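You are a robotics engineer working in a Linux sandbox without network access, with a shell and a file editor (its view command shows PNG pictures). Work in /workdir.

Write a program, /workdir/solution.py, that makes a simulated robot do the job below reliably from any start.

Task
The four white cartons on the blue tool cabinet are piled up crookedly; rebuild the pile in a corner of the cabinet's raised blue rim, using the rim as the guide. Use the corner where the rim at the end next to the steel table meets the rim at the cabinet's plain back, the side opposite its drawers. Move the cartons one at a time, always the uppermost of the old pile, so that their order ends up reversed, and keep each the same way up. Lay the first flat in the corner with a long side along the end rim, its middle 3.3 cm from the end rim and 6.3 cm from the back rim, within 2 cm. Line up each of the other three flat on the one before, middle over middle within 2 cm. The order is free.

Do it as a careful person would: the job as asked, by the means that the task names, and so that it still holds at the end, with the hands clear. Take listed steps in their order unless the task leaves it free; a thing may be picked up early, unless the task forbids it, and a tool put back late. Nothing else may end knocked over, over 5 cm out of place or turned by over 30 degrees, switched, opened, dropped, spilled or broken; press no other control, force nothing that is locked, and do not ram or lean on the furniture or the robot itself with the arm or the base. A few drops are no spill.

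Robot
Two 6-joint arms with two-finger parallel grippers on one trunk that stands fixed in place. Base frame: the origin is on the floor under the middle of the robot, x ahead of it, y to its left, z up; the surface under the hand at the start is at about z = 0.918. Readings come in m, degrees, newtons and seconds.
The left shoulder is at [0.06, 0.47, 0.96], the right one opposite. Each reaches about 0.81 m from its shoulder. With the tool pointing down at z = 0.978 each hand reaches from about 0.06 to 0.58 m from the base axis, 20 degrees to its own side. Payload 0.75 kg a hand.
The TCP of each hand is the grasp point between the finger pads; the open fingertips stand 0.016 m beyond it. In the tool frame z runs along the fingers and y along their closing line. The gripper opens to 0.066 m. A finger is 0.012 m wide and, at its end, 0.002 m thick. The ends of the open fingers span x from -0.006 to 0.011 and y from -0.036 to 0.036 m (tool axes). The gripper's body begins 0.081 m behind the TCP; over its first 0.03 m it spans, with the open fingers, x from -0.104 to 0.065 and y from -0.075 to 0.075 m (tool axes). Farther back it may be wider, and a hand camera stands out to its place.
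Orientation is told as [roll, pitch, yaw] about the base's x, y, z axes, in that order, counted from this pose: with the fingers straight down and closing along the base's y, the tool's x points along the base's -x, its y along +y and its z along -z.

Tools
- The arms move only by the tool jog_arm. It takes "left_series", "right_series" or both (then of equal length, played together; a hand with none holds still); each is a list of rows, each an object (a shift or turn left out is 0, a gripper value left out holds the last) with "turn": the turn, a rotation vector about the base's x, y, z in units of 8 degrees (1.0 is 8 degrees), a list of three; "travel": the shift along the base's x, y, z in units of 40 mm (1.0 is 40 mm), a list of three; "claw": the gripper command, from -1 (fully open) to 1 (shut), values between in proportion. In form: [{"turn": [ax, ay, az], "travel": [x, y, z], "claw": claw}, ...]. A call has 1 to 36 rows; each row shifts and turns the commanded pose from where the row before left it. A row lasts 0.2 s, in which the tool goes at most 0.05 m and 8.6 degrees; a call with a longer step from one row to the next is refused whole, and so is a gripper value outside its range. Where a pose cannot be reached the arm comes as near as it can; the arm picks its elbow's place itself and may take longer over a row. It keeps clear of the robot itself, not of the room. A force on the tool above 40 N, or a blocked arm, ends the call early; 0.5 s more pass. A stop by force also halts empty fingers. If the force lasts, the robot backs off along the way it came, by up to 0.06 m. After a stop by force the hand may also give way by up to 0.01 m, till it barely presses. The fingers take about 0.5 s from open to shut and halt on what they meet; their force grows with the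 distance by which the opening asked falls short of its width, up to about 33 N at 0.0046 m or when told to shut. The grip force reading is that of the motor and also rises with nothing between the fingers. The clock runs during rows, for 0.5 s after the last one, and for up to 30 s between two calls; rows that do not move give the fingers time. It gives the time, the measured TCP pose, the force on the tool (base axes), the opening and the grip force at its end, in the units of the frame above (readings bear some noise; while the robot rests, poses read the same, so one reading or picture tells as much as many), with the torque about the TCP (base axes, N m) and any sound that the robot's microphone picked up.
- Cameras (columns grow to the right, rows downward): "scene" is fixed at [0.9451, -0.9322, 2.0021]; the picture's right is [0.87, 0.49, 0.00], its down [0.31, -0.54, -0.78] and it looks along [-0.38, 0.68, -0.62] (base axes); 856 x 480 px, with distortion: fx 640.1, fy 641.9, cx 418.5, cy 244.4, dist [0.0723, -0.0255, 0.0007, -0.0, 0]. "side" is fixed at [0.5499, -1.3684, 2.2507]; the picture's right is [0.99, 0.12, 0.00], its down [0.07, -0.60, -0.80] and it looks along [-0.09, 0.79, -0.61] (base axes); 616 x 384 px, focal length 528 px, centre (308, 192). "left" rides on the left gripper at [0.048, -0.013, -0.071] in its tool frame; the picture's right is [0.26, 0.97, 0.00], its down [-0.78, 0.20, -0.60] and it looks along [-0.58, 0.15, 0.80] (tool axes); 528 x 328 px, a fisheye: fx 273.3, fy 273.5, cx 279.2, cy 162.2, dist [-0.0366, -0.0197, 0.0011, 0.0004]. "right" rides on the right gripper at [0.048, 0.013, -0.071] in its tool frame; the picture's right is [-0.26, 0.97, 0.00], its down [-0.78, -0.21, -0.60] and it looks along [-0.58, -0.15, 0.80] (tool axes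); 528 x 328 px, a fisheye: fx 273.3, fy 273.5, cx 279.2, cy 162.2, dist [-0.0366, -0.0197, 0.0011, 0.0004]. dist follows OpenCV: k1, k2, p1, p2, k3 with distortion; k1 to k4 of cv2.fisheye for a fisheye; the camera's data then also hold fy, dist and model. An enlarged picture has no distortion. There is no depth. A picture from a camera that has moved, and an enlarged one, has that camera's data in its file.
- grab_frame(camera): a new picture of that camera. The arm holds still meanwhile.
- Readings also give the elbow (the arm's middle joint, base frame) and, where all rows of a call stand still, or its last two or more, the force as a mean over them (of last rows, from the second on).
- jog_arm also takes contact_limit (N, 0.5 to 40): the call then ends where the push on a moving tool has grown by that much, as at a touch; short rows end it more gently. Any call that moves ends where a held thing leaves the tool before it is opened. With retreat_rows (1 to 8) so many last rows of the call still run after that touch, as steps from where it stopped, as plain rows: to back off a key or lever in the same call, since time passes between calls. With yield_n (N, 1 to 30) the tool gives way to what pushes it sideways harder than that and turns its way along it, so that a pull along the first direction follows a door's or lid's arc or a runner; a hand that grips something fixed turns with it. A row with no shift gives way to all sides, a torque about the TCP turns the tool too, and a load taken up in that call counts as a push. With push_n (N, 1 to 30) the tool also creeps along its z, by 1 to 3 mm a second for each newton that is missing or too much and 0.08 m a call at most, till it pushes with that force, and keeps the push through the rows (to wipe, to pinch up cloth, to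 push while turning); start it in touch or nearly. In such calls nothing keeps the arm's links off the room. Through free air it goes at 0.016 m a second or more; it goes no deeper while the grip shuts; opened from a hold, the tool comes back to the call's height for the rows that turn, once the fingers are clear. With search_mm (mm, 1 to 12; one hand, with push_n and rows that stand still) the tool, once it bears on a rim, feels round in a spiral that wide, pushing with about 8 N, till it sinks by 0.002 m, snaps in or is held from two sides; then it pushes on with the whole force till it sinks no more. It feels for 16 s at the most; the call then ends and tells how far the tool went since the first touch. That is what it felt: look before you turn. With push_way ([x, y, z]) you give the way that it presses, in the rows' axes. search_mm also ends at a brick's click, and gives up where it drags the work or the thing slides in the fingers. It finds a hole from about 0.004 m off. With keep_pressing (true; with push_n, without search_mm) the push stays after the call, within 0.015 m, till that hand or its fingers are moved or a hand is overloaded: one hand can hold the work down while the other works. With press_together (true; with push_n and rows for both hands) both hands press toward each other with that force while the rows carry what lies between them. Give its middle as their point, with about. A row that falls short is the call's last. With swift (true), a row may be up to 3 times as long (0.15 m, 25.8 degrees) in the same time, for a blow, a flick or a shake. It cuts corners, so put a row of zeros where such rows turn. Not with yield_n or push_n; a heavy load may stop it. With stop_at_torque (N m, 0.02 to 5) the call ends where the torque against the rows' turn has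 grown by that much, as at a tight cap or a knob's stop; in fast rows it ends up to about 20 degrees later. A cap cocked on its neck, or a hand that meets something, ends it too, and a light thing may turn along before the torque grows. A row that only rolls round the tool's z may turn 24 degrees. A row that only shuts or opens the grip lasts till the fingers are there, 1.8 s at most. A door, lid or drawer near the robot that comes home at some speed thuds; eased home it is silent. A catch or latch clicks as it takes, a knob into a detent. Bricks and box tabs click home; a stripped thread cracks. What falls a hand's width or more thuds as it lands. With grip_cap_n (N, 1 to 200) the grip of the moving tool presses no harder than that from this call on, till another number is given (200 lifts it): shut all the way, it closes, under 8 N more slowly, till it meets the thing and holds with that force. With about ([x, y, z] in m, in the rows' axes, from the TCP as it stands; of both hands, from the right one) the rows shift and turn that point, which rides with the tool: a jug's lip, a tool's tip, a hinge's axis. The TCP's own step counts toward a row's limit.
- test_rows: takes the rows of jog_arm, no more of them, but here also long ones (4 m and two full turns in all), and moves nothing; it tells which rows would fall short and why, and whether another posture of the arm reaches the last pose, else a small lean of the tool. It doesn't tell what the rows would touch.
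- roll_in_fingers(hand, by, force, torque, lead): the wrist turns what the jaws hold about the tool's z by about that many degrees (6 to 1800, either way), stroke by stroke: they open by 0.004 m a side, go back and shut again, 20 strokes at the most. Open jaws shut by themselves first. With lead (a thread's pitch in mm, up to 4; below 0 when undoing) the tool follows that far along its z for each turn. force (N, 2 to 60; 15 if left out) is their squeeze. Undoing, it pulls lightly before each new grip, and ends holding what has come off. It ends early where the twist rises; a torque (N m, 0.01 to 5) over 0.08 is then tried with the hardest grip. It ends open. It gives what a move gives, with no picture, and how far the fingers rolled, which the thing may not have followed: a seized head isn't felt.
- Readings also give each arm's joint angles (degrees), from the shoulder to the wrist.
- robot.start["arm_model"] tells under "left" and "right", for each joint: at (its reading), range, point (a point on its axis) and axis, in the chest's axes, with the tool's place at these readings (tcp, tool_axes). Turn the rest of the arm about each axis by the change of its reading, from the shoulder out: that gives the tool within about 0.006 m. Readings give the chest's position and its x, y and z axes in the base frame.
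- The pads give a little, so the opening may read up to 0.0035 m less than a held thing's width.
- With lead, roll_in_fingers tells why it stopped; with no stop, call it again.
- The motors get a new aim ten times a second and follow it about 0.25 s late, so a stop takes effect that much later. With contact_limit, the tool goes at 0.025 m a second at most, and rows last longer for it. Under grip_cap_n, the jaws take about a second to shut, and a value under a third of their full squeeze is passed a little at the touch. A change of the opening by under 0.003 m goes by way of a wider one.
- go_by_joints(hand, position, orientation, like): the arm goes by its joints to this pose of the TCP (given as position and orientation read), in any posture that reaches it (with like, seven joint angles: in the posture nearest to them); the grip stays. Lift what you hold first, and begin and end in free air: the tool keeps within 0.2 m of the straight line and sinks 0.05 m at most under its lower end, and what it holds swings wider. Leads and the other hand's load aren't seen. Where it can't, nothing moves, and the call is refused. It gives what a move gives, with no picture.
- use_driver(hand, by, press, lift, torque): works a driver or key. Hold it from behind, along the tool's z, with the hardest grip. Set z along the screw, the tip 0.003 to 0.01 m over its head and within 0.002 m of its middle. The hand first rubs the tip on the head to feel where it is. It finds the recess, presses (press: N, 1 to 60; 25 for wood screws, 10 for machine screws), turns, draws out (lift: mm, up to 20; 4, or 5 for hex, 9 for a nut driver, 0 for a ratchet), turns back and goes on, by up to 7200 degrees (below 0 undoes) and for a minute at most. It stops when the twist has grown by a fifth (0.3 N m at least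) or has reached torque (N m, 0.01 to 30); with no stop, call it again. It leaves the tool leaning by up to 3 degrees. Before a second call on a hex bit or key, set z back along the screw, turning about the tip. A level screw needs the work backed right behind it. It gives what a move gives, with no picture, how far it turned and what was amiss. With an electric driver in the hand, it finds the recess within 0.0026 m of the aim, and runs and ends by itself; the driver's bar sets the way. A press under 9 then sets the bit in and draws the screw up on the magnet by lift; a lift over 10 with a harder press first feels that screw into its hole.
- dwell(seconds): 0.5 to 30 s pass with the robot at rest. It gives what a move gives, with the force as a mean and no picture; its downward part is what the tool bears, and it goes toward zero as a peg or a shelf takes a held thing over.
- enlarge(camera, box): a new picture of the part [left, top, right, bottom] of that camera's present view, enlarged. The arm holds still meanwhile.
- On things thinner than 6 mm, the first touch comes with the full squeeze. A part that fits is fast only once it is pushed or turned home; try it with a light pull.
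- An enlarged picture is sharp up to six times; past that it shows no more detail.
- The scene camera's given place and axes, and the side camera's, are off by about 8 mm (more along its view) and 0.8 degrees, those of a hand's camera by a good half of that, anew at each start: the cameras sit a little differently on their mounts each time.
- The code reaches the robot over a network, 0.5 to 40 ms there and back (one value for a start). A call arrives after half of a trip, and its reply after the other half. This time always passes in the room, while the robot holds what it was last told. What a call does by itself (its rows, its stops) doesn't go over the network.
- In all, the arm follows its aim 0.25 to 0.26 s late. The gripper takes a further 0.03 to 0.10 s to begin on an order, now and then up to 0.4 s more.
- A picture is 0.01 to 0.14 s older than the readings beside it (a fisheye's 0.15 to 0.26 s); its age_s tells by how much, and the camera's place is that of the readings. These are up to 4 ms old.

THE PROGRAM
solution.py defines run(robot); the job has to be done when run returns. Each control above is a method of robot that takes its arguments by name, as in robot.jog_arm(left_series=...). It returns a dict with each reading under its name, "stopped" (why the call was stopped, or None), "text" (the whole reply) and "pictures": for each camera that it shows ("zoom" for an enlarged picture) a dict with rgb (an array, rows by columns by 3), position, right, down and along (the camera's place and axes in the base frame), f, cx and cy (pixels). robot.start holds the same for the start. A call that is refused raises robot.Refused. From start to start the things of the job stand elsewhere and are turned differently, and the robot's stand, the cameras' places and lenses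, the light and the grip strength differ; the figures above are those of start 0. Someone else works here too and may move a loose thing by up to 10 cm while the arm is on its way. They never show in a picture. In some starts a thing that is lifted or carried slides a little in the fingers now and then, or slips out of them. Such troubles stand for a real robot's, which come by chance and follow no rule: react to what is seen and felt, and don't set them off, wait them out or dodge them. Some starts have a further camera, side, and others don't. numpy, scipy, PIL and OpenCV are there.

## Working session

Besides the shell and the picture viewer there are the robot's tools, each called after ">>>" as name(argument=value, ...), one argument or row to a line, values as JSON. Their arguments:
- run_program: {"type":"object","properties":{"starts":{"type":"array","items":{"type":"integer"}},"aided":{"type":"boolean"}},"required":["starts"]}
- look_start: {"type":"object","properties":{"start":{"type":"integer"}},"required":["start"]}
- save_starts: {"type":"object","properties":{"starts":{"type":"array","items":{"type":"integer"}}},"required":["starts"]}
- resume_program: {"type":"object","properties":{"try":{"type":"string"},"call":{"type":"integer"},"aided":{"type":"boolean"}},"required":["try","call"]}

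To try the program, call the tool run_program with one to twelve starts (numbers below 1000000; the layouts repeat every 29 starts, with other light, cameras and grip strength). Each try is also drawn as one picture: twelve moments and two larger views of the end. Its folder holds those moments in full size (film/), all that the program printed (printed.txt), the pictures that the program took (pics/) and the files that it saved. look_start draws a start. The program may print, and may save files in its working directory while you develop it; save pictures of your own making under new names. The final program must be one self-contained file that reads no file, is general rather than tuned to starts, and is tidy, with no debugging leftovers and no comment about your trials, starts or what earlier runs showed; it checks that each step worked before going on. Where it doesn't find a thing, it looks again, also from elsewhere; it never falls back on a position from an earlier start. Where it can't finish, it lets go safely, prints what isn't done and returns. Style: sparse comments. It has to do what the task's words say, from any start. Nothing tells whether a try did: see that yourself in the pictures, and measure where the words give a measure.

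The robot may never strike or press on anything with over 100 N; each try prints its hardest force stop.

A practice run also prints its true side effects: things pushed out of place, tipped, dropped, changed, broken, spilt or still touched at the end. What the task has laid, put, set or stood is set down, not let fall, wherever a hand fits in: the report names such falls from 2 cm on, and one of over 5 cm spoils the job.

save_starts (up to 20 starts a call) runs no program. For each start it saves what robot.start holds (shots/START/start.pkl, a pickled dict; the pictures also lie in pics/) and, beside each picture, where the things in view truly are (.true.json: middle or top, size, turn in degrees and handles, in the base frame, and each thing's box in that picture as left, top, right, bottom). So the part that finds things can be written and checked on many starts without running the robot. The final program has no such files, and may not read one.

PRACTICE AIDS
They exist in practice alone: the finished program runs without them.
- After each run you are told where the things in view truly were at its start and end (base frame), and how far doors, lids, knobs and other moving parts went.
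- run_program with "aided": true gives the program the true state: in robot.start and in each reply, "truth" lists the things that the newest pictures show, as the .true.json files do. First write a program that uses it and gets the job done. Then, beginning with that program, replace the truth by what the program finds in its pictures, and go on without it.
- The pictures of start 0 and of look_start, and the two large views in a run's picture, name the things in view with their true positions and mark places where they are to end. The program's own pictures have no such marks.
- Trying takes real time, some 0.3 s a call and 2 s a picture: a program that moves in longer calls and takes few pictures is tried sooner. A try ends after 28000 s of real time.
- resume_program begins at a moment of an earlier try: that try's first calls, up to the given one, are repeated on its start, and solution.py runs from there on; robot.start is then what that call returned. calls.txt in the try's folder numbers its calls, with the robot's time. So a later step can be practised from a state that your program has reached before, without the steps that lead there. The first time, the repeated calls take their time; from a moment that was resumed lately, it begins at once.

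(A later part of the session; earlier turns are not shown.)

```bash
cd /workdir; ls -la . src dev runs; wc -l src/* dev/*; cat src/p1_vision.py
```

```text
.:
total 44
drwxr-xr-x  9 agent agent 4096 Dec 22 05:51 .
drwxr-xr-x 22 root  root  4096 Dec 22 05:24 ..
drwxr-xr-x  2 agent agent 4096 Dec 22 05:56 dev
drwxr-xr-x  2 agent agent 4096 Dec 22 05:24 pics
-rwxr-xr-x  1 agent agent  116 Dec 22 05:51 py
drwxr-xr-x  5 agent agent 4096 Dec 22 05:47 runs
drwxr-xr-x 42 agent agent 4096 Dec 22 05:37 shots
-rw-r--r--  1 agent agent 2538 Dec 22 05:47 solution.py
drwxr-xr-x  2 agent agent 4096 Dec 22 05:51 src
drwxr-xr-x  3 agent agent 4096 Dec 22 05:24 start0
drwxr-xr-x  2 agent agent 4096 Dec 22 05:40 view

dev:
total 20
drwxr-xr-x 2 agent agent 4096 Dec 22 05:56 .
drwxr-xr-x 9 agent agent 4096 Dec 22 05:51 ..
-rw-r--r-- 1 agent agent  754 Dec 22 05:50 kin.py
-rw-r--r-- 1 agent agent 1195 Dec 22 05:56 t_survey.py
-rw-r--r-- 1 agent agent 2021 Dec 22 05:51 tools.py

runs:
total 20
drwxr-xr-x 5 agent agent 4096 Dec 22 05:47 .
drwxr-xr-x 9 agent agent 4096 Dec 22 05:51 ..
drwxr-xr-x 4 agent agent 4096 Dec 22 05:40 003_start0
drwxr-xr-x 4 agent agent 4096 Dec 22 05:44 004_start26
drwxr-xr-x 4 agent agent 4096 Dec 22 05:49 005_start13

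src:
total 36
drwxr-xr-x 2 agent agent  4096 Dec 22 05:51 .
drwxr-xr-x 9 agent agent  4096 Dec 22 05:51 ..
-rw-r--r-- 1 agent agent 26298 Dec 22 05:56 p1_vision.py
  548 src/p1_vision.py
   16 dev/kin.py
   17 dev/t_survey.py
   35 dev/tools.py
  616 total
"""Restack four cartons in the rim corner of the tool cabinet.

A wire model of rim, cartons and fingers is fitted to the edges in the pictures. The fit steers the
fingers round each carton and the carton onto its place. What one arm cannot carry all the way is set
down where the other arm can take it.
"""
import itertools

import cv2
import numpy as np
from scipy.ndimage import map_coordinates
from scipy.spatial.transform import Rotation

CARTON = np.array([0.122, 0.060, 0.040])
MAT = np.array([0.442, 0.662])
MAT_Z = 0.89
RIM_WIDTH = 0.009
RIM_HEIGHT = 0.009
FROM_BACK_RIM = 0.063
FROM_END_RIM = 0.033

DEG = np.pi / 180
EX, EY, EZ = np.eye(3)
TOOL_DOWN = np.diag([-1.0, 1.0, -1.0])
HANDS = ("left", "right")

# Finger outline in the tool frame, y counted outward from the finger's inner face.
FINGER_TIP = np.array([0.0086, 0.0003, 0.016])
FINGER_TIP_FAR = np.array([-0.0015, 0.0, 0.016])
FINGER_BACK = np.array([0.0178, 0.0229, -0.032])
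FINGER_ROOT_FAR = np.array([-0.0214, 0.0055, -0.040])
FINGER_HULL = np.array([[0.0095, 0.001, 0.017], [-0.0025, -0.0005, 0.017], [-0.035, 0.008, -0.075],
                        [0.0190, 0.024, -0.032], [0.026, 0.032, -0.046], [0.026, 0.008, -0.046],
                        [0.020, 0.036, -0.075], [0.020, 0.008, -0.075]])

LIGHT_ON_DARK, ANY_EDGE, BLUE_EDGE = range(3)
BINS = 16


def turn(rotvec):
    return Rotation.from_rotvec(rotvec).as_matrix()


def rotvec(matrix):
    return Rotation.from_matrix(matrix).as_rotvec()


def norm(v):
    return np.linalg.norm(v, axis=-1)


def unit(v):
    return v / np.maximum(norm(v), 1e-12)[..., None]


def spread(metres, degrees):
    return np.r_[np.broadcast_to(metres, 3), np.broadcast_to(degrees, 3) * DEG]


class Frame:
    """A pose, given in its parent's frame or else in the room's."""

    def __init__(self, R=None, t=(0, 0, 0), parent=None):
        self.R = np.eye(3) if R is None else np.array(R, float)
        self.t = np.array(t, float)
        self.parent = parent

    def pose(self):
        if self.parent is None:
            return self.R, self.t
        R, t = self.parent.pose()
        return R @ self.R, R @ self.t + t

    def to_room(self, points):
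        R, t = self.pose()
        return np.asarray(points) @ R.T + t

    def to_local(self, points):
        R, t = self.pose()
        return (np.asarray(points) - t) @ R

    def attach(self, parent):
        R, t = self.pose()
        self.parent = parent
        if parent is not None:
            R, t = parent.pose()[0].T @ R, parent.to_local(t)
        self.R, self.t = R, t

    def rides_on(self, other):
        return self is other or (self.parent is not None and self.parent.rides_on(other))


class Box(Frame):
    def __init__(self, size, R=None, t=(0, 0, 0), parent=None):
        super().__init__(R, t, parent)
        self.half = np.array(size, float) / 2

    def blocks(self, eye, points, reach=1.0, grow=0.0):
        """Which of the sight lines from eye to points pass through the box."""
        start = self.to_local(eye)
        way = self.to_local(points) - start
        way = np.where(np.abs(way) < 1e-9, 1e-9, way)
        a, b = (-self.half - grow - start) / way, (self.half + grow - start) / way
        enter, leave = np.minimum(a, b).max(-1), np.maximum(a, b).min(-1)
        return (enter < leave) & (leave > 0) & (enter < reach)

    def distance(self, points):
        out = np.abs(self.to_local(points)) - self.half
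        return norm(np.maximum(out, 0)) + np.minimum(out.max(-1), 0)

    def corners(self):
        return self.to_room(np.array(list(itertools.product((-1, 1), repeat=3))) * self.half)


def box_edges(half, step):
    """Points along a box's edges with their direction, the normals of the two faces there and an edge number."""
    parts = []
    for axis, sa, sb in itertools.product(range(3), (-1, 1), (-1, 1)):
        along, na, nb = np.eye(3)[axis], sa * np.eye(3)[(axis + 1) % 3], sb * np.eye(3)[(axis + 2) % 3]
        count = max(2, int(2 * half[axis] / step))
        s = (np.arange(count) + 0.5) / count * 2 - 1
        points = (na + nb) * half + np.outer(s * (half[axis] - 0.001), along)
        parts.append([points] + [np.tile(v, (count, 1)) for v in (along, na, nb)] + [np.full(count, len(parts))])
    return [np.concatenate(column) for column in zip(*parts)]


CARTON_EDGES = box_edges(CARTON / 2, 0.002)
SPARSE_EDGES = box_edges(CARTON / 2, 0.019)


class Cabinet(Frame):
    """Origin in the middle of the mat; x runs from the plain back to the drawers, y away from the steel table."""

    def __init__(self, x, y, yaw):
        super().__init__(turn(EZ * yaw), (x, y, MAT_Z))
        self.rims = []
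        for axis, sign in itertools.product((0, 1), (-1, 1)):
            size = np.r_[MAT + 2 * RIM_WIDTH, 2 * RIM_HEIGHT]
            size[axis] = RIM_WIDTH
            self.rims.append(Box(size, t=np.eye(3)[axis] * sign * (MAT[axis] + RIM_WIDTH) / 2, parent=self))

    def over_mat(self, points, margin=0.0):
        return (np.abs(self.to_local(points)[..., :2]) < MAT / 2 + margin).all(-1)

    def rim_lines(self, eye, step=0.004):
        """The rim's outline from eye: near sides show against the mat, far sides against the room."""
        eye = self.to_local(eye)
        parts = []
        for axis, sign in itertools.product((0, 1), (-1, 1)):
            out, along = sign * np.eye(3)[axis], np.eye(3)[1 - axis]
            s = np.arange(-MAT[1 - axis] / 2 + step, MAT[1 - axis] / 2, step)
            beyond = eye @ out - MAT[axis] / 2
            lines = [(0.0, out)] if beyond > -0.3 * eye[2] else []
            lines += [(RIM_WIDTH, -out)] if beyond < 0 else []
            for offset, blue_side in lines:
                points = out * (MAT[axis] / 2 + offset) + EZ * RIM_HEIGHT + np.outer(s, along)
                parts.append([self.to_room(points), np.tile(self.R @ along, (len(s), 1)),
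                              np.tile(self.R @ blue_side, (len(s), 1)), np.full(len(s), len(parts))])
        return [np.concatenate(column) for column in zip(*parts)]


class View:
    """A picture together with the frame of the camera that took it."""

    def __init__(self, picture, camera):
        self.camera = camera
        self.focal = np.array([picture["f"], picture.get("fy", picture["f"])])
        self.centre = np.array([picture["cx"], picture["cy"]])
        self.model = picture.get("model")
        self.dist = np.array(picture.get("dist", np.zeros(5)))
        self.rgb = picture["rgb"]
        self.size = np.array(self.rgb.shape[1::-1])
        rgb = cv2.GaussianBlur(self.rgb.astype(np.float32), (0, 0), 0.8)
        self.grey = rgb.mean(2)
        balance = np.median((rgb[..., 2] + 2) / (rgb[..., 0] + 2))
        self.blue = rgb[..., 2] / np.clip(balance, 0.9, 1.4) - rgb[..., 0]
        self.hidden = np.zeros(self.grey.shape, np.uint8)
        self.screens = []
        self._maps = None

    def project(self, points):
        p = self.camera.to_local(points)
        k = self.dist
        if self.model == "fisheye":
            side = np.maximum(norm(p[..., :2]), 1e-9)
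            angle = np.arctan2(side, p[..., 2])
            valid = angle < 1.1
            a2 = np.minimum(angle, 1.5) ** 2
            xy = p[..., :2] * (angle * (1 + a2 * (k[0] + a2 * (k[1] + a2 * (k[2] + a2 * k[3])))) / side)[..., None]
        else:
            xy = p[..., :2] / np.maximum(p[..., 2:], 1e-3)
            r2 = (xy ** 2).sum(-1)
            valid = (p[..., 2] > 0.01) & (r2 < 2.5)
            r2 = np.minimum(r2, 2.5)
            x, y = xy[..., 0], xy[..., 1]
            skew = np.stack([2 * k[2] * x * y + k[3] * (r2 + 2 * x * x), k[2] * (r2 + 2 * y * y) + 2 * k[3] * x * y], -1)
            xy = xy * (1 + r2 * (k[0] + r2 * (k[1] + r2 * k[4])))[..., None] + skew
        return xy * self.focal + self.centre - 0.5, valid

    def pixel(self, uv):
        return tuple(np.clip(np.rint(uv[..., i]), 0, self.size[i] - 1).astype(int) for i in (1, 0))

    def in_picture(self, uv, margin=3):
        return ((uv > margin) & (uv < self.size - 1 - margin)).all(-1)

    def sees(self, points, boxes=()):
        uv, valid = self.project(points)
        valid &= self.in_picture(uv) & (self.hidden[self.pixel(uv)] == 0)
        eye = self.camera.pose()[1]
        for box in (*boxes, *self.screens):
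            valid &= ~box.blocks(eye, points, 0.999)
        return uv, valid

    def hide_fingers(self, tool, gap):
        for side in (-1, 1):
            hull = (FINGER_HULL + EY * gap / 2) * [1, side, 1]
            s = np.linspace(0, 1, 12)[:, None]
            for a, b, c in itertools.combinations(hull, 3):
                outline = np.concatenate([a + s * (b - a), b + s * (c - b), c + s * (a - c)])
                uv = self.project(tool.to_room(outline))[0]
                cv2.fillPoly(self.hidden, [np.rint(uv).astype(np.int32)], 1)
        self.hidden = cv2.dilate(self.hidden, np.ones((3, 3), np.uint8))

    def edge_maps(self):
        """Distance to the nearest edge pixel, for each kind of edge and each direction."""
        if self._maps is None:
            level = cv2.GaussianBlur(self.grey, (0, 0), 2.0) + 25
            self._maps = np.empty((3, BINS) + self.grey.shape, np.uint8)
            for kind, image, least in ((LIGHT_ON_DARK, self.grey, 0.05), (ANY_EDGE, self.grey, 0.014),
                                       (BLUE_EDGE, self.blue, 0.02)):
                gx, gy = (cv2.Sobel(image, cv2.CV_32F, i, 1 - i) / 8 for i in (1, 0))
                ridge = cv2.Canny((gx * 64).astype(np.int16), (gy * 64).astype(np.int16), 32, 32, L2gradient=True)
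                rows, cols = np.nonzero((ridge > 0) & (np.hypot(gx, gy) > least * level) & (self.hidden == 0))
                angle = np.arctan2(gy[rows, cols], gx[rows, cols]) * BINS / (2 * np.pi)
                period = BINS // 2 if kind == ANY_EDGE else BINS
                for b in range(period):
                    near = np.abs((angle - b + period / 2) % period - period / 2) < 0.9
                    mask = np.ones(image.shape, np.uint8)
                    mask[rows[near], cols[near]] = 0
                    self._maps[kind, b::period] = np.minimum(cv2.distanceTransform(mask, cv2.DIST_L2, 5) * 3, 255)
        return self._maps

    def edge_distance(self, uv, normal, kind):
        direction = np.rint(np.arctan2(normal[..., 1], normal[..., 0]) * BINS / (2 * np.pi)).astype(int) % BINS
        return self.edge_maps()[(kind, direction) + self.pixel(uv)] / np.float32(3)

    def edge_offsets(self, uv, normal, kind, reach):
        """Offset along each normal to the best edge within reach pixels, and that edge's strength from 0 to 1."""
        steps = np.arange(-np.ceil(reach.max()) - 2, np.ceil(reach.max()) + 2.1, 0.5)
        along = normal[:, ::-1] * [1, -1]
        at = (uv[:, None, None] + steps[None, :, None, None] * normal[:, None, None]
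              + np.array([-1.5, 0, 1.5])[None, None, :, None] * along[:, None, None])
        grey, blue = (map_coordinates(image, [at[..., 1], at[..., 0]], order=1, mode="nearest").mean(2)
                      for image in (self.grey, self.blue))
        profile = np.where((kind == BLUE_EDGE)[:, None], blue, grey)
        slope = (profile[:, 4:] - profile[:, :-4]) / 2
        slope = np.where((kind == ANY_EDGE)[:, None], np.abs(slope), slope)
        contrast = slope / (grey[:, 2:-2] + 25) / np.array([0.05, 0.014, 0.02])[kind][:, None]
        steps = steps[3:-3]
        before, here, after = slope[:, :-2], slope[:, 1:-1], slope[:, 2:]
        contrast = np.where((here >= before) & (here > after) & (contrast[:, 1:-1] > 0.6), contrast[:, 1:-1], 0)
        merit = np.sqrt(contrast) * np.exp(-(steps / reach[:, None]) ** 2) * (np.abs(steps) <= reach[:, None])
        best = (np.arange(len(uv)), merit.argmax(1))
        bend = np.maximum(2 * here[best] - before[best] - after[best], 1e-6)
        offset = steps[best[1]] + np.clip(0.25 * (after[best] - before[best]) / bend, -0.25, 0.25)
        return offset, np.where(merit[best] > 0, np.minimum(contrast[best] / 1.5, 1), 0)


class Samples:
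    """Points on the model's edges that one view should show, thinned to a few pixels apart."""

    def __init__(self, view, owner, points, along, inward, kind, line, error, boxes=()):
        uv, keep = view.sees(points, boxes)
        slope = np.stack([view.project(points + 1e-5 * e)[0] - uv for e in np.eye(3)], -1) / 1e-5
        normal = unit(np.einsum("nij,nj->ni", slope, along))[:, ::-1] * [1, -1]
        normal *= np.where(np.einsum("ni,nij,nj->n", normal, slope, inward) < 0, -1, 1)[:, None]
        gap = np.minimum(np.r_[0, norm(np.diff(uv, axis=0))], 50)
        keep &= np.diff(np.cumsum(gap) // 5, prepend=-1) > 0
        self.view, self.owner = view, owner
        self.points, self.uv, self.slope, self.normal = points[keep], uv[keep], slope[keep], normal[keep]
        self.kind, self.line = np.broadcast_to(kind, len(points))[keep], line[keep]
        self.scale = view.focal[0] / norm(self.points - view.camera.pose()[1])
        self.sigma = np.hypot(0.6, error * self.scale)
        # Errors along one edge go together, so a long edge counts for less than its samples.
        self.weight = 1 / np.sqrt(1 + np.bincount(self.line, minlength=1)[self.line] / 6)

    def jacobian(self, frames):
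        J = np.zeros((len(self.uv), 2, 6 * len(frames)))
        for i, frame in enumerate(frames):
            sign = int(self.owner.rides_on(frame)) - int(self.view.camera.rides_on(frame))
            if sign:
                axes = np.eye(3) if frame.parent is None else frame.parent.pose()[0]
                lever = (self.points - frame.pose()[1])[:, None]
                J[..., 6 * i:6 * i + 6] = sign * np.concatenate(
                    [self.slope @ axes, np.cross(lever, self.slope) @ axes], -1)
        return J


def carton_edges(view, R, centres, edges, cabinet, others):
    """For a carton at each centre: its edge points, their inward direction and kind, and which of them face the camera."""
    eye = view.camera.pose()[1]
    local, _, na, nb = (column @ R.T for column in edges[:4])
    points = centres[..., None, :] + local
    way = points - eye
    fa, fb = (-(unit(way) * n).sum(-1) for n in (na, nb))
    outline = np.minimum(fa, fb) < 0
    shown = np.where(outline, np.maximum(fa, fb) > 0, np.minimum(fa, fb) > 0.05)
    behind = eye + way * ((cabinet.t[2] - eye[2]) / np.minimum(way[..., 2:], -1e-6))
    on_dark = outline & cabinet.over_mat(behind, -0.005)
    for other in others:
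        on_dark &= ~other.blocks(eye, points, np.inf, 0.002)
    return points, -np.where((fa > fb)[..., None], nb, na), np.where(on_dark, LIGHT_ON_DARK, ANY_EDGE), shown


def shrunk(boxes):
    return [Box(2 * box.half - 0.002, *box.pose()) for box in boxes]


def carton_samples(view, carton, cabinet, others):
    R, centre = carton.pose()
    points, inward, kind, shown = carton_edges(view, R, centre, CARTON_EDGES, cabinet, others)
    return Samples(view, carton, points[shown], CARTON_EDGES[1][shown] @ R.T, inward[shown], kind[shown],
                   CARTON_EDGES[4][shown], 0.0004, shrunk(others) + cabinet.rims)


def scene_samples(views, cabinet, cartons):
    found = []
    for view in views:
        points, along, blue_side, line = cabinet.rim_lines(view.camera.pose()[1])
        found.append(Samples(view, cabinet, points, along, blue_side, BLUE_EDGE, line, 0.0008, cartons))
        found += [carton_samples(view, c, cabinet, [o for o in cartons if o is not c]) for c in cartons]
    return [s for s in found if len(s.uv)]


def finger_samples(view, tool, gap):
    s = np.linspace(0.04, 0.96, 40)[:, None]
    parts = []
    for side in (-1, 1):
        for a, b, outward in ((FINGER_TIP, FINGER_BACK, EX + EY), (FINGER_TIP_FAR, FINGER_ROOT_FAR, -EX),
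                              (FINGER_TIP, FINGER_TIP_FAR, EZ)):
            parts.append([(a + s * (b - a) + EY * gap / 2) * [1, side, 1], np.tile((b - a) * [1, side, 1], (len(s), 1)),
                          np.tile(outward * [1, side, 1], (len(s), 1)), np.full(len(s), len(parts))])
    points, along, outward, line = (np.concatenate(column) for column in zip(*parts))
    R = tool.pose()[0]
    return [Samples(view, tool, tool.to_room(points), along @ R.T, outward @ R.T, LIGHT_ON_DARK, line, 0.0002)]


class Fit:
    """Moves frames, each within its spread, till the model's edges lie on those in the pictures."""

    def __init__(self, sampler, spreads):
        self.sampler = sampler
        self.frames = list(spreads)
        self.sigma = np.maximum(np.concatenate([spreads[f] for f in self.frames]), 1e-7)
        self.origin = [(f.R.copy(), f.t.copy()) for f in self.frames]
        self.x = np.zeros(len(self.sigma))
        self.covariance = np.eye(len(self.sigma))
        self.matches = []

    def apply(self, x):
        self.x = x
        for frame, (R, t), step in zip(self.frames, self.origin, (x * self.sigma).reshape(-1, 6)):
            frame.R, frame.t = turn(step[3:]) @ R, t + step[:3]
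        return self

    def search(self, tries=40, width=24.0, seed=0):
        """Coarse alignment from many random starts; gives the distinct outcomes, best first."""
        samples = self.sampler()
        size = len(self.x)
        if not samples:
            return [self.x]
        J = [(s.jacobian(self.frames) * self.sigma).astype(np.float32) for s in samples]
        across = [np.einsum("ni,nij->nj", s.normal, j) for s, j in zip(samples, J)]
        X = np.random.default_rng(seed).normal(size=(tries, size)) * min(1.0, width / 24)
        X[0] = 0
        for w in np.geomspace(width, 2.5, 10):
            H, g, score = np.tile(np.eye(size), (tries, 1, 1)), -(X + self.x), 0.0
            for s, j, a in zip(samples, J, across):
                uv = s.uv + (j @ X.T).transpose(2, 0, 1)
                d, ahead, behind = (s.view.edge_distance(uv + k * 1.5 * s.normal, s.normal, s.kind) for k in (0, 1, -1))
                trust = s.weight * np.where(s.kind == ANY_EDGE, 0.4, 1) * s.view.in_picture(uv, 0)
                pull = trust / (1 + (d / w) ** 2) ** 2 / (w / 2) ** 2
                H += (a.T * pull[:, None]) @ a
                g += (pull * d * np.clip((behind - ahead) / 3, -1, 1)) @ a
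                score += (trust / (1 + (d / (1.5 + s.sigma)) ** 2)).sum(1)
            X += np.linalg.solve(H, g[..., None])[..., 0]
        X += self.x
        everything = np.concatenate(across)
        best = []
        for x in X[np.argsort(0.5 * (X ** 2).sum(1) - score)]:
            if all(np.percentile(np.abs(everything @ (x - other)), 90) > 3 for other in best):
                best.append(x)
        return best

    def refine(self, reaches=(6, 4, 3, 2.5)):
        size = len(self.x)
        for reach in reaches:
            samples = self.sampler()
            if not samples:
                self.matches = []
                return self
            J = np.concatenate([np.einsum("ni,nij->nj", s.normal, s.jacobian(self.frames)) for s in samples]) * self.sigma
            found = [s.view.edge_offsets(s.uv, s.normal, s.kind, reach + s.sigma) for s in samples]
            offset, strength = (np.concatenate(column) for column in zip(*found))
            sigma = np.concatenate([s.sigma for s in samples])
            trust = strength * np.concatenate([s.weight for s in samples])
            step = np.zeros(size)
            for slack in (reach / 2, reach / 4, 0.0, 0.0):
                width = np.hypot(sigma, slack)
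                weight = trust / (1 + ((offset - J @ step) / (1.5 * width)) ** 2) ** 2 / width ** 2
                H = np.eye(size) + (J.T * weight) @ J
                step = np.linalg.solve(H, J.T @ (weight * offset) - self.x)
            self.apply(self.x + step)
        self.covariance = np.linalg.inv(H)
        hit = (np.abs(offset - J @ step) < 0.5 + 1.5 * sigma) * strength
        self.matches = list(zip(samples, np.split(hit, np.cumsum([len(s.uv) for s in samples])[:-1])))
        return self

    def merit(self):
        gain = sum((s.weight * np.where(s.kind == ANY_EDGE, 0.6 * (hit - 0.2), hit - 0.4)).sum() for s, hit in self.matches)
        return gain - 0.5 * (self.x ** 2).sum()

    def solve(self, tries=40, keep=3, width=24.0):
        outcomes = []
        for x in self.search(tries, width)[:keep]:
            self.apply(x).apply(self.search(4, 8.0)[0]).refine((5, 3))
            outcomes.append((self.merit(), self.x))
        return self.apply(max(outcomes, key=lambda o: o[0])[1]).refine((3, 2.5))

    def support(self, owner, view=None):
        """Share of an object's edges in sight that were found, and how many samples that rests on."""
        parts = [(s.weight * np.where(s.kind == ANY_EDGE, 0.5, 1), hit) for s, hit in self.matches
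                 if s.owner is owner and view in (None, s.view)]
        total = sum(w.sum() for w, _ in parts)
        return (sum(w @ hit for w, hit in parts) / total if total else 0.0), sum(len(w) for w, _ in parts)

    def doubt(self, frame):
        i = 6 * self.frames.index(frame)
        return np.sqrt(np.diag(self.covariance)[i:i + 6]) * self.sigma[i:i + 6]


def grid(*axes):
    return np.stack(np.meshgrid(*axes, indexing="ij"), -1).reshape(-1, len(axes))


def edge_match(view, points, along, inward, kind, slack, boxes=()):
    """How well each model point lies on a like edge (0 to 1) given slack metres, and whether it is in sight."""
    uv, seen = view.sees(points, boxes)
    normal = unit(view.project(points + 1e-4 * along)[0] - uv)[..., ::-1] * [1, -1]
    normal *= np.where(((view.project(points + 1e-4 * inward)[0] - uv) * normal).sum(-1) < 0, -1, 1)[..., None]
    width = 1 + slack * view.focal[0] / norm(points - view.camera.pose()[1])
    return 1 / (1 + (view.edge_distance(uv, normal, kind) / width) ** 2), seen


def guess_cabinet(views):
    """The pose, with the back toward the robot, at which the rim's outline lies best on blue edges."""
    best = (-np.inf, None)
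    for step, shifts, yaws in ((0.03, grid(np.arange(0.3, 0.9, 0.03), np.arange(-0.5, 0.8, 0.03)), np.arange(-30, 31, 6)),
                               (0.01, grid(*[np.arange(-0.04, 0.041, 0.01)] * 2), np.arange(-6, 7, 2))):
        x, y, yaw = best[1] or (0, 0, 0)
        for angle in yaw + yaws * DEG:
            cabinet = Cabinet(0, 0, angle)
            points, along, blue_side, _ = cabinet.rim_lines(EZ, 0.05)
            points = points + np.c_[shifts + [x, y], np.zeros(len(shifts))][:, None]
            score = sum(np.multiply(*edge_match(view, points, along, blue_side, BLUE_EDGE, step / 2)).sum(1) for view in views)
            best = max(best, (score.max(), (*(shifts[score.argmax()] + [x, y]), angle)), key=lambda b: b[0])
        best = (-np.inf, best[1])
    return Cabinet(*best[1])


def light_level(view, cabinet):
    """The grey above which a pixel is not mat."""
    points = cabinet.to_room(np.c_[grid(*[np.linspace(-0.48, 0.48, 25)] * 2) * MAT, np.zeros(625)])
    uv, seen = view.sees(points)
    return 1.35 * np.median(view.grey[view.pixel(uv[seen])]) + 15 if seen.any() else 0.0


def guess_carton(views, cabinet, others, height, spots, step, lie=np.eye(3), count=3):
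    """The likeliest distinct poses for one more carton with its middle at this height, over these spots."""
    centres = np.c_[spots, np.full(len(spots), height)]
    centres = centres[cabinet.over_mat(centres, -0.015)]
    for other in others:
        centres = centres[other.distance(centres) > 0.012]
    core = grid(*[(-0.009, 0.009)] * 3)
    for view in views:
        uv, seen = view.sees(centres[:, None] + core, others)
        dark = seen & (view.grey[view.pixel(uv)] < light_level(view, cabinet))
        centres = centres[dark.mean(1) < 0.6]
    if not len(centres):
        return []
    yaws = np.arange(0, 180, 7.5) * DEG
    scores = np.zeros((len(yaws), len(centres)))
    for score, yaw in zip(scores, yaws):
        R = turn(EZ * yaw) @ lie
        for view in views:
            points, inward, kind, shown = carton_edges(view, R, centres, SPARSE_EDGES, cabinet, others)
            match, seen = edge_match(view, points, SPARSE_EDGES[1] @ R.T, inward, kind, step / 3, shrunk(others))
            score += (shown * seen * np.where(kind == ANY_EDGE, 0.7 * (match - 0.25), match - 0.3)).sum(1)
    found = []
    while len(found) < count and scores.max() > 0:
        i, j = np.unravel_index(scores.argmax(), scores.shape)
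        found.append(Box(CARTON, turn(EZ * yaws[i]) @ lie, centres[j]))
        scores[np.outer(np.abs(np.sin(yaws - yaws[i])) < 0.2, norm(centres - centres[j]) < 0.015)] = 0
    return found


def resting(metres, degrees):
    """The spread of a thing that lies flat."""
    return spread((metres, metres, 0.0004), (0.2, 0.2, degrees))


def fit_carton(views, cabinet, others, guesses, freedom=resting(0.006, 5)):
    """Each guess refined, as (merit, support, carton), best first."""
    outcomes = []
    for carton in guesses:
        fit = Fit(lambda: [s for s in (carton_samples(v, carton, cabinet, others) for v in views) if len(s.uv)],
                  {carton: freedom})
        fit.apply(fit.search(8, 12.0)[0]).refine((5, 3, 2.5))
        outcomes.append((fit.merit(), fit.support(carton)[0], carton))
    return sorted(outcomes, key=lambda o: -o[0])


def around(centre, radius, step):
    offsets = grid(*[np.arange(-radius, radius + step / 2, step)] * 2)
    return centre[:2] + offsets[norm(offsets) <= radius + step / 2]


def level_height(level):
    return MAT_Z + (level + 0.5) * CARTON[2]


def find_pile(views, cabinet, others, count):
    """A pile of so many cartons, lowest first, or None."""
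    spots = around(cabinet.t, 0.4, 0.01)
    tops = fit_carton(views, cabinet, others, guess_carton(views, cabinet, others, level_height(count - 1), spots, 0.01, count=6))
    piles = []
    for total, _, top in tops[:3]:
        pile = [top]
        for level in range(count - 2, -1, -1):
            guesses = guess_carton(views, cabinet, others + pile, level_height(level), around(pile[0].t, 0.03, 0.006), 0.006)
            if not guesses:
                break
            merit, _, carton = fit_carton(views, cabinet, others + pile, guesses)[0]
            total += merit
            pile.insert(0, carton)
        if len(pile) == count:
            piles.append((total, pile))
    return max(piles, key=lambda p: p[0])[1] if piles else None
```

```bash
cd /workdir; cat dev/tools.py dev/kin.py dev/t_survey.py; cat solution.py; cat py
```

```text
import sys,pickle,json,glob,cv2,numpy as np,importlib.util,types
sys.path.insert(0,'/workdir')
def load(parts=None):
    m=types.ModuleType('S')
    for f in sorted(glob.glob('/workdir/src/p*.py'))[:parts]:
        exec(compile(open(f).read(),f,'exec'),m.__dict__)
    return m
def fmt(v,s='%6.1f'): return ' '.join(s%x for x in np.ravel(v))
def draw(view,fit=None,samples=None,scale=1,gamma=0.8):
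    im=(255*(view.rgb[:,:,::-1]/255.)**gamma).astype(np.uint8)
    im=cv2.resize(im,None,fx=scale,fy=scale,interpolation=cv2.INTER_CUBIC)
    ms=fit.matches if fit else [(s,np.ones(len(s.uv))) for s in samples]
    for s,hit in ms:
        if s.view is view:
            for uv,h,k in zip(s.uv,hit,s.kind):
                c=(0,0,255) if h<0.2 else [(0,255,0),(0,200,255),(255,255,0)][k]
                cv2.circle(im,tuple(np.rint(((uv+.5)*scale-.5)*4).astype(int)),4,c,-1,cv2.LINE_AA,2)
    return im
def sheet(ims,cols,name,width=None):
    h=max(i.shape[0] for i in ims);w=max(i.shape[1] for i in ims)
    c=np.zeros((h*((len(ims)+cols-1)//cols),w*cols,3),np.uint8)
    for n,i in enumerate(ims): c[n//cols*h:n//cols*h+i.shape[0],n%cols*w:n%cols*w+i.shape[1]]=i
    if width: c=cv2.resize(c,None,fx=width/c.shape[1],fy=width/c.shape[1],interpolation=cv2.INTER_AREA)
    cv2.imwrite('/workdir/view/'+name,c)
def label(im,t): cv2.putText(im,str(t),(5,18),0,0.55,(0,255,255),2); return im
def start(s): return pickle.load(open(f'/workdir/shots/{s}/start.pkl','rb'))
def things(s):
    t=[]
    for f in glob.glob(f'/workdir/shots/{s}/pics/*.true.json'): t+=json.load(open(f))['things']
    return t
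def truth(S,t,cab=None):
    c={tuple(x['centre']):x for x in t if 'carton' in x['name']}
    top=([x['top'] for x in t if x['name']=='tool cabinet top'] or [cab])[0]
    return S.Cabinet(top[0],top[1],0),[S.Box(S.CARTON,S.turn(S.EZ*np.radians(x['yaw']+90)),x['centre']) for x in sorted(c.values(),key=lambda x:x['centre'][2])]
def camframe(S,p): return S.Frame(np.array([p['right'],p['down'],p['along']]).T,p['position'])
import numpy as np
from scipy.spatial.transform import Rotation as Rot
R0=np.diag([-1.,1,-1])
def ori(rpy): return Rot.from_euler('xyz',rpy,degrees=True).as_matrix()@R0
L1,L2,L3,A0=np.hypot(.3,.06),.3,.2,np.degrees(np.arctan2(.06,.3))
def ik(h,p,R):
    s=np.array([.06,.47 if h=='left' else -.47,.96])
    w=p-L3*R[:,2]-s
    az=np.arctan2(w[1],w[0]); d=np.linalg.norm(w)
    e=np.arccos(np.clip((d*d-L1*L1-L2*L2)/(2*L1*L2),-1,1))
    up=np.arctan2(np.hypot(w[0],w[1]),w[2])-np.arctan2(L2*np.sin(e),L1+L2*np.cos(e))
    F=Rot.from_euler('ZY',[az,up+e]).as_matrix()
    M=F.T@R
    a,b,c=Rot.from_matrix(M).as_euler('ZYZ',degrees=True)
    sg=-1 if h=='left' else 1
    return np.array([sg*np.degrees(az),np.degrees(up)-A0,np.degrees(e)+A0,sg*a,b,sg*c])
from dev.tools import *
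import time
S=load(1)
cams=sys.argv[1].split(',')
for s in range(int(sys.argv[2]),int(sys.argv[3])):
    d=start(s); t0=time.time()
    tcab,tcs=truth(S,things(s),{23:[.5,.28],38:[.55,.23]}.get(s))
    vs=[S.View(d['pictures'][c],camframe(S,d['pictures'][c])) for c in cams if c in d['pictures']]
    if not vs: continue
    cab=S.guess_cabinet(vs); g=cab.t-tcab.t
    f=S.Fit(lambda:S.scene_samples(vs,cab,[]),{cab:S.spread((.02,.02,0),(0,0,2)),**{v.camera:S.spread(.008,.6) for v in vs}}).solve()
    t1=time.time()
    pile=S.find_pile(vs,cab,[],4)
    if pile is None: print(s,'no pile'); continue
    f=S.Fit(lambda:S.scene_samples(vs,cab,pile),{**{c:S.resting(.004,3) for c in pile},**{v.camera:S.spread(.004,.3) for v in vs}}).refine()
    e=[np.r_[(cab.to_local(a.t)-tcab.to_local(b.t))[:2]*1000,(S.rotvec(cab.R.T@a.R@b.R.T)[2]*57.3+90)%180-90] for a,b in zip(pile,tcs)]
    print('%2d'%s,len(vs),'cab',fmt((cab.t-tcab.t)[:2]*1000,'%3.0f'),'%4.1f'%(S.rotvec(cab.R)[2]*57.3),'maxerr %.1f mm %.1f deg'%(np.abs(e)[:,:2].max(),np.abs(e)[:,2].max()),'top',fmt(e[3],'%4.1f'),'sup',fmt([f.support(o)[0] for o in [cab]+pile],'%.2f'),'t %.1f %.1f'%(t1-t0,time.time()-t1))
import numpy as np, pickle, time
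from scipy.spatial.transform import Rotation as Rot
R0=np.diag([-1.,1,-1])
def ori(rpy): return Rot.from_euler('xyz',rpy,degrees=True).as_matrix()@R0
LOG=[];MOV=[]
def run(robot):
    S={'last':robot.start}
    last=robot.start
    cmd={h:(np.array(last[h+'_position']),ori(last[h+'_orientation'])) for h in('left','right')}
    def rows(h,p,R,claw=None,step=0.035,still=0):
        p0,Ra=cmd[h]
        rv=Rot.from_matrix(R@Ra.T).as_rotvec(degrees=True)
        n=int(max(1,np.ceil(np.linalg.norm(p-p0)/step),np.ceil(np.linalg.norm(rv)/7)))
        r=[{'travel':list((p-p0)/n/0.04),'turn':list(rv/n/8)} for _ in range(n)]+[{} for _ in range(still)]
        if claw is not None: r[0]['claw']=claw
        return r
    def go(h,p,rpy,tag='',**k):
        p=np.array(p,float);R=ori(rpy)
        r=robot.jog_arm(**{h+'_series':rows(h,p,R,**k)})
        cmd[h]=(p,R)
        if r['stopped']: cmd[h]=(np.array(r[h+'_position']),ori(r[h+'_orientation'])); print(r['text'][:300])
        S['last']=r; MOV.append((tag,h,p,R,r))
        return r
    def pic(c):
        r=robot.grab_frame(camera=c); LOG.append((c,r['pictures'][c],S['last'],r.get('truth')))
    pic('scene')
    go('right',[0.25,-0.47,1.25],[0,0,0])
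    go('right',[0.2,-0.25,1.2],[0,-50,0]); pic('right')
    go('left',[0.35,0.3,1.15],[0,-50,0]); pic('left')
    go('left',[0.30,0.3,1.2],[0,0,0]); pic('left')
    for h,p,o in (('left',[0.50,0.14,1.10],[0,-25,0]),('right',[0.343,-0.067,0.98],[0,-10,0])):
        p=np.array(p)
        go(h,p+[-0.05,0,0.05],o,'pre'); pic(h); go(h,p,o,'arr'); pic(h)
        for ax,tag in((2,'z'),(1,'y'),(0,'x')):
            for d in (4,8,12,16,20,16,12,8,4,0):
                q=p.copy(); q[ax]+=d/1000*(1 if ax==2 else -1 if ax==0 or h=='right' else 1)
                go(h,q,o,tag+str(d))
                if d in(20,0): pic(h)
        go(h,p+[-0.03,0,0.04],o,'up'); go(h,p+[-0.03,0,0.04],o,'still'); go(h,p+[-0.03,0,0.04],o,'still10',still=10)
        r=robot.dwell(seconds=3); MOV.append(('dwell',h,*cmd[h],r))
        go(h,p,o,'slow',step=0.005); go(h,p,o,'still10',still=10)
        if h=='left':
            go(h,[0.40,0.14,1.12],[0,-25,0]); pic(h)
            go(h,[0.36,0.0,0.98],[0,-30,0]); pic(h)
            go(h,[0.36,0.3,0.98],[0,-10,-50]); pic(h)
            go(h,[0.30,0.3,1.2],[0,0,0]); pic(h)
            go('right',[0.28,-0.1,1.15],[0,0,0]); pic('right')
    go('right',[0.36,0.0,0.98],[0,-30,40]); pic('right')
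    pickle.dump(LOG,open('log.pkl','wb'));pickle.dump(MOV,open('mov.pkl','wb'))
#!/bin/bash
cd /workdir; PYTHONPATH=/workdir:$PYTHONPATH OMP_NUM_THREADS=1 OPENBLAS_NUM_THREADS=1 exec python3 "$@"
```

View /workdir/start0/pics/000_scene.png

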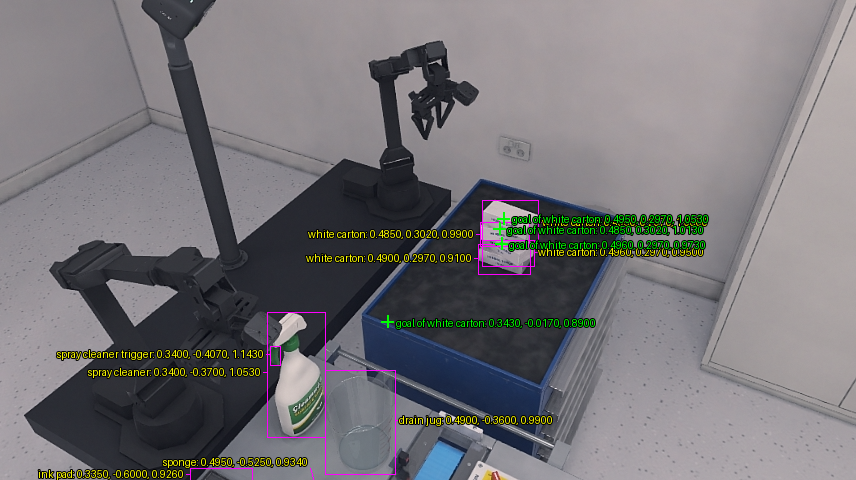

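```bash
cd /workdir; ls runs/005_start13 runs/005_start13/pics runs/005_start13/film; cat runs/005_start13/printed.txt | head -30; head -20 runs/005_start13/calls.txt; ls view; cat shots/0/pics/*scene.true.json | head -80
```

```text
runs/005_start13:
calls.txt
film
film.png
log.pkl
mov.pkl
pics
printed.txt
solution.py

runs/005_start13/film:
00_0s.png
01_5s.png
02_11s.png
03_21s.png
04_31s.png
05_43s.png
06_49s.png
07_61s.png
08_71s.png
09_81s.png
10_88s.png
11_95s.png

runs/005_start13/pics:
000_left.json
000_left.png
000_right.json
000_right.png
000_scene.json
000_scene.png
000_side.json
000_side.png
001_scene.json
001_scene.png
004_right.json
004_right.png
007_left.json
007_left.png
009_left.json
009_left.png
011_left.json
011_left.png
014_left.json
014_left.png
020_left.json
020_left.png
027_left.json
027_left.png
034_left.json
034_left.png
040_left.json
040_left.png
047_left.json
047_left.png
054_left.json
054_left.png
064_left.json
064_left.png
067_left.json
067_left.png
069_left.json
069_left.png
071_left.json
071_left.png
074_right.json
074_right.png
076_right.json
076_right.png
078_right.json
078_right.png
085_right.json
085_right.png
091_right.json
091_right.png
098_right.json
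098_right.png
105_right.json
105_right.png
112_right.json
112_right.png
118_right.json
118_right.png
129_right.json
129_right.png
1 0.0 s grab_frame
2 1.2 s jog_arm
3 3.3 s jog_arm
4 3.3 s grab_frame
5 5.4 s jog_arm
6 5.5 s grab_frame
7 7.6 s jog_arm
8 7.6 s grab_frame
9 9.6 s jog_arm
10 9.6 s grab_frame
11 10.8 s jog_arm
12 10.8 s grab_frame
13 11.5 s jog_arm
14 12.2 s jog_arm
15 12.9 s jog_arm
16 13.7 s jog_arm
17 14.4 s jog_arm
18 14.4 s grab_frame
19 15.1 s jog_arm
20 15.8 s jog_arm
a.png
b.png
left_m.png
scene_m.png
{"time_s": 0.0, "things": [{"name": "white carton", "centre": [0.495, 0.297, 1.03], "size": [0.06, 0.122, 0.04], "yaw": -95.0, "tilt": 0, "foot_top_z": [1.01, 1.05], "box": [482, 200, 538, 240]}, {"name": "tool cabinet top", "top": [0.5, 0.28, 0.89], "size": [0.656, 0.436], "yaw": 90.0}, {"name": "white carton", "centre": [0.485, 0.302, 0.99], "size": [0.06, 0.122, 0.04], "yaw": -74.0, "tilt": 0, "foot_top_z": [0.97, 1.01], "box": [480, 222, 529, 246]}, {"name": "white carton", "centre": [0.496, 0.297, 0.95], "size": [0.06, 0.122, 0.04], "yaw": -108.0, "tilt": 0, "foot_top_z": [0.93, 0.97], "box": [482, 240, 534, 266]}, {"name": "white carton", "centre": [0.49, 0.297, 0.91], "size": [0.06, 0.122, 0.04], "yaw": -90.0, "tilt": 0, "foot_top_z": [0.89, 0.93], "box": [478, 244, 530, 274]}, {"name": "spray cleaner trigger", "centre": [0.34, -0.407, 1.143], "handles": [[0.34, -0.414, 1.138]], "moves": "turns", "axis": [1.0, 0.0, 0.0], "pivot": [0.34, -0.403, 1.166], "now": -0.0, "shut_open": [0.0, 20.0], "box": [270, 346, 280, 365]}, {"name": "spray cleaner", "centre": [0.34, -0.37, 1.053], "size": [0.111, 0.058, 0.27], "yaw": 90.0, "tilt": 0, "foot_top_z": [0.918, 1.188], "box": [267, 312, 325, 437]}, {"name": "ink pad", "centre": [0.335, -0.6, 0.926], "size":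 [0.11, 0.144, 0.016], "yaw": 90.0, "tilt": 0, "foot_top_z": [0.918, 0.934], "box": [190, 468, 252, 492]}, {"name": "drain jug", "centre": [0.49, -0.36, 0.99], "size": [0.173, 0.12, 0.145], "yaw": 90.0, "tilt": 0, "foot_top_z": [0.918, 1.063], "handles": [[0.49, -0.28, 0.998]], "box": [325, 370, 395, 474]}, {"name": "sponge", "centre": [0.495, -0.525, 0.934], "corners": [[0.517, -0.574, 0.921], [0.532, -0.486, 0.921], [0.473, -0.476, 0.935], [0.458, -0.564, 0.947]], "top_z": 0.95, "box": [314, 481, 338, 490]}, {"name": "rubber stamp", "centre": [0.34, -0.73, 0.957], "size": [0.062, 0.032, 0.078], "yaw": 90.0, "tilt": 0, "foot_top_z": [0.918, 0.996], "handles": [[0.34, -0.73, 0.979]]}, {"name": "batch record pad", "centre": [0.485, -0.68, 0.921], "size": [0.148, 0.105, 0.007], "yaw": 90.0, "tilt": 0, "foot_top_z": [0.918, 0.925]}, {"name": "stop gate", "centre": [0.572, -0.756, 0.981], "handles": [[0.572, -0.748, 1.033]], "moves": "turns", "axis": [0.0, 0.0, -1.0], "pivot": [0.572, -0.788, 0.918], "now": 0.0, "shut_open": [0.0, 90.0]}]}
```

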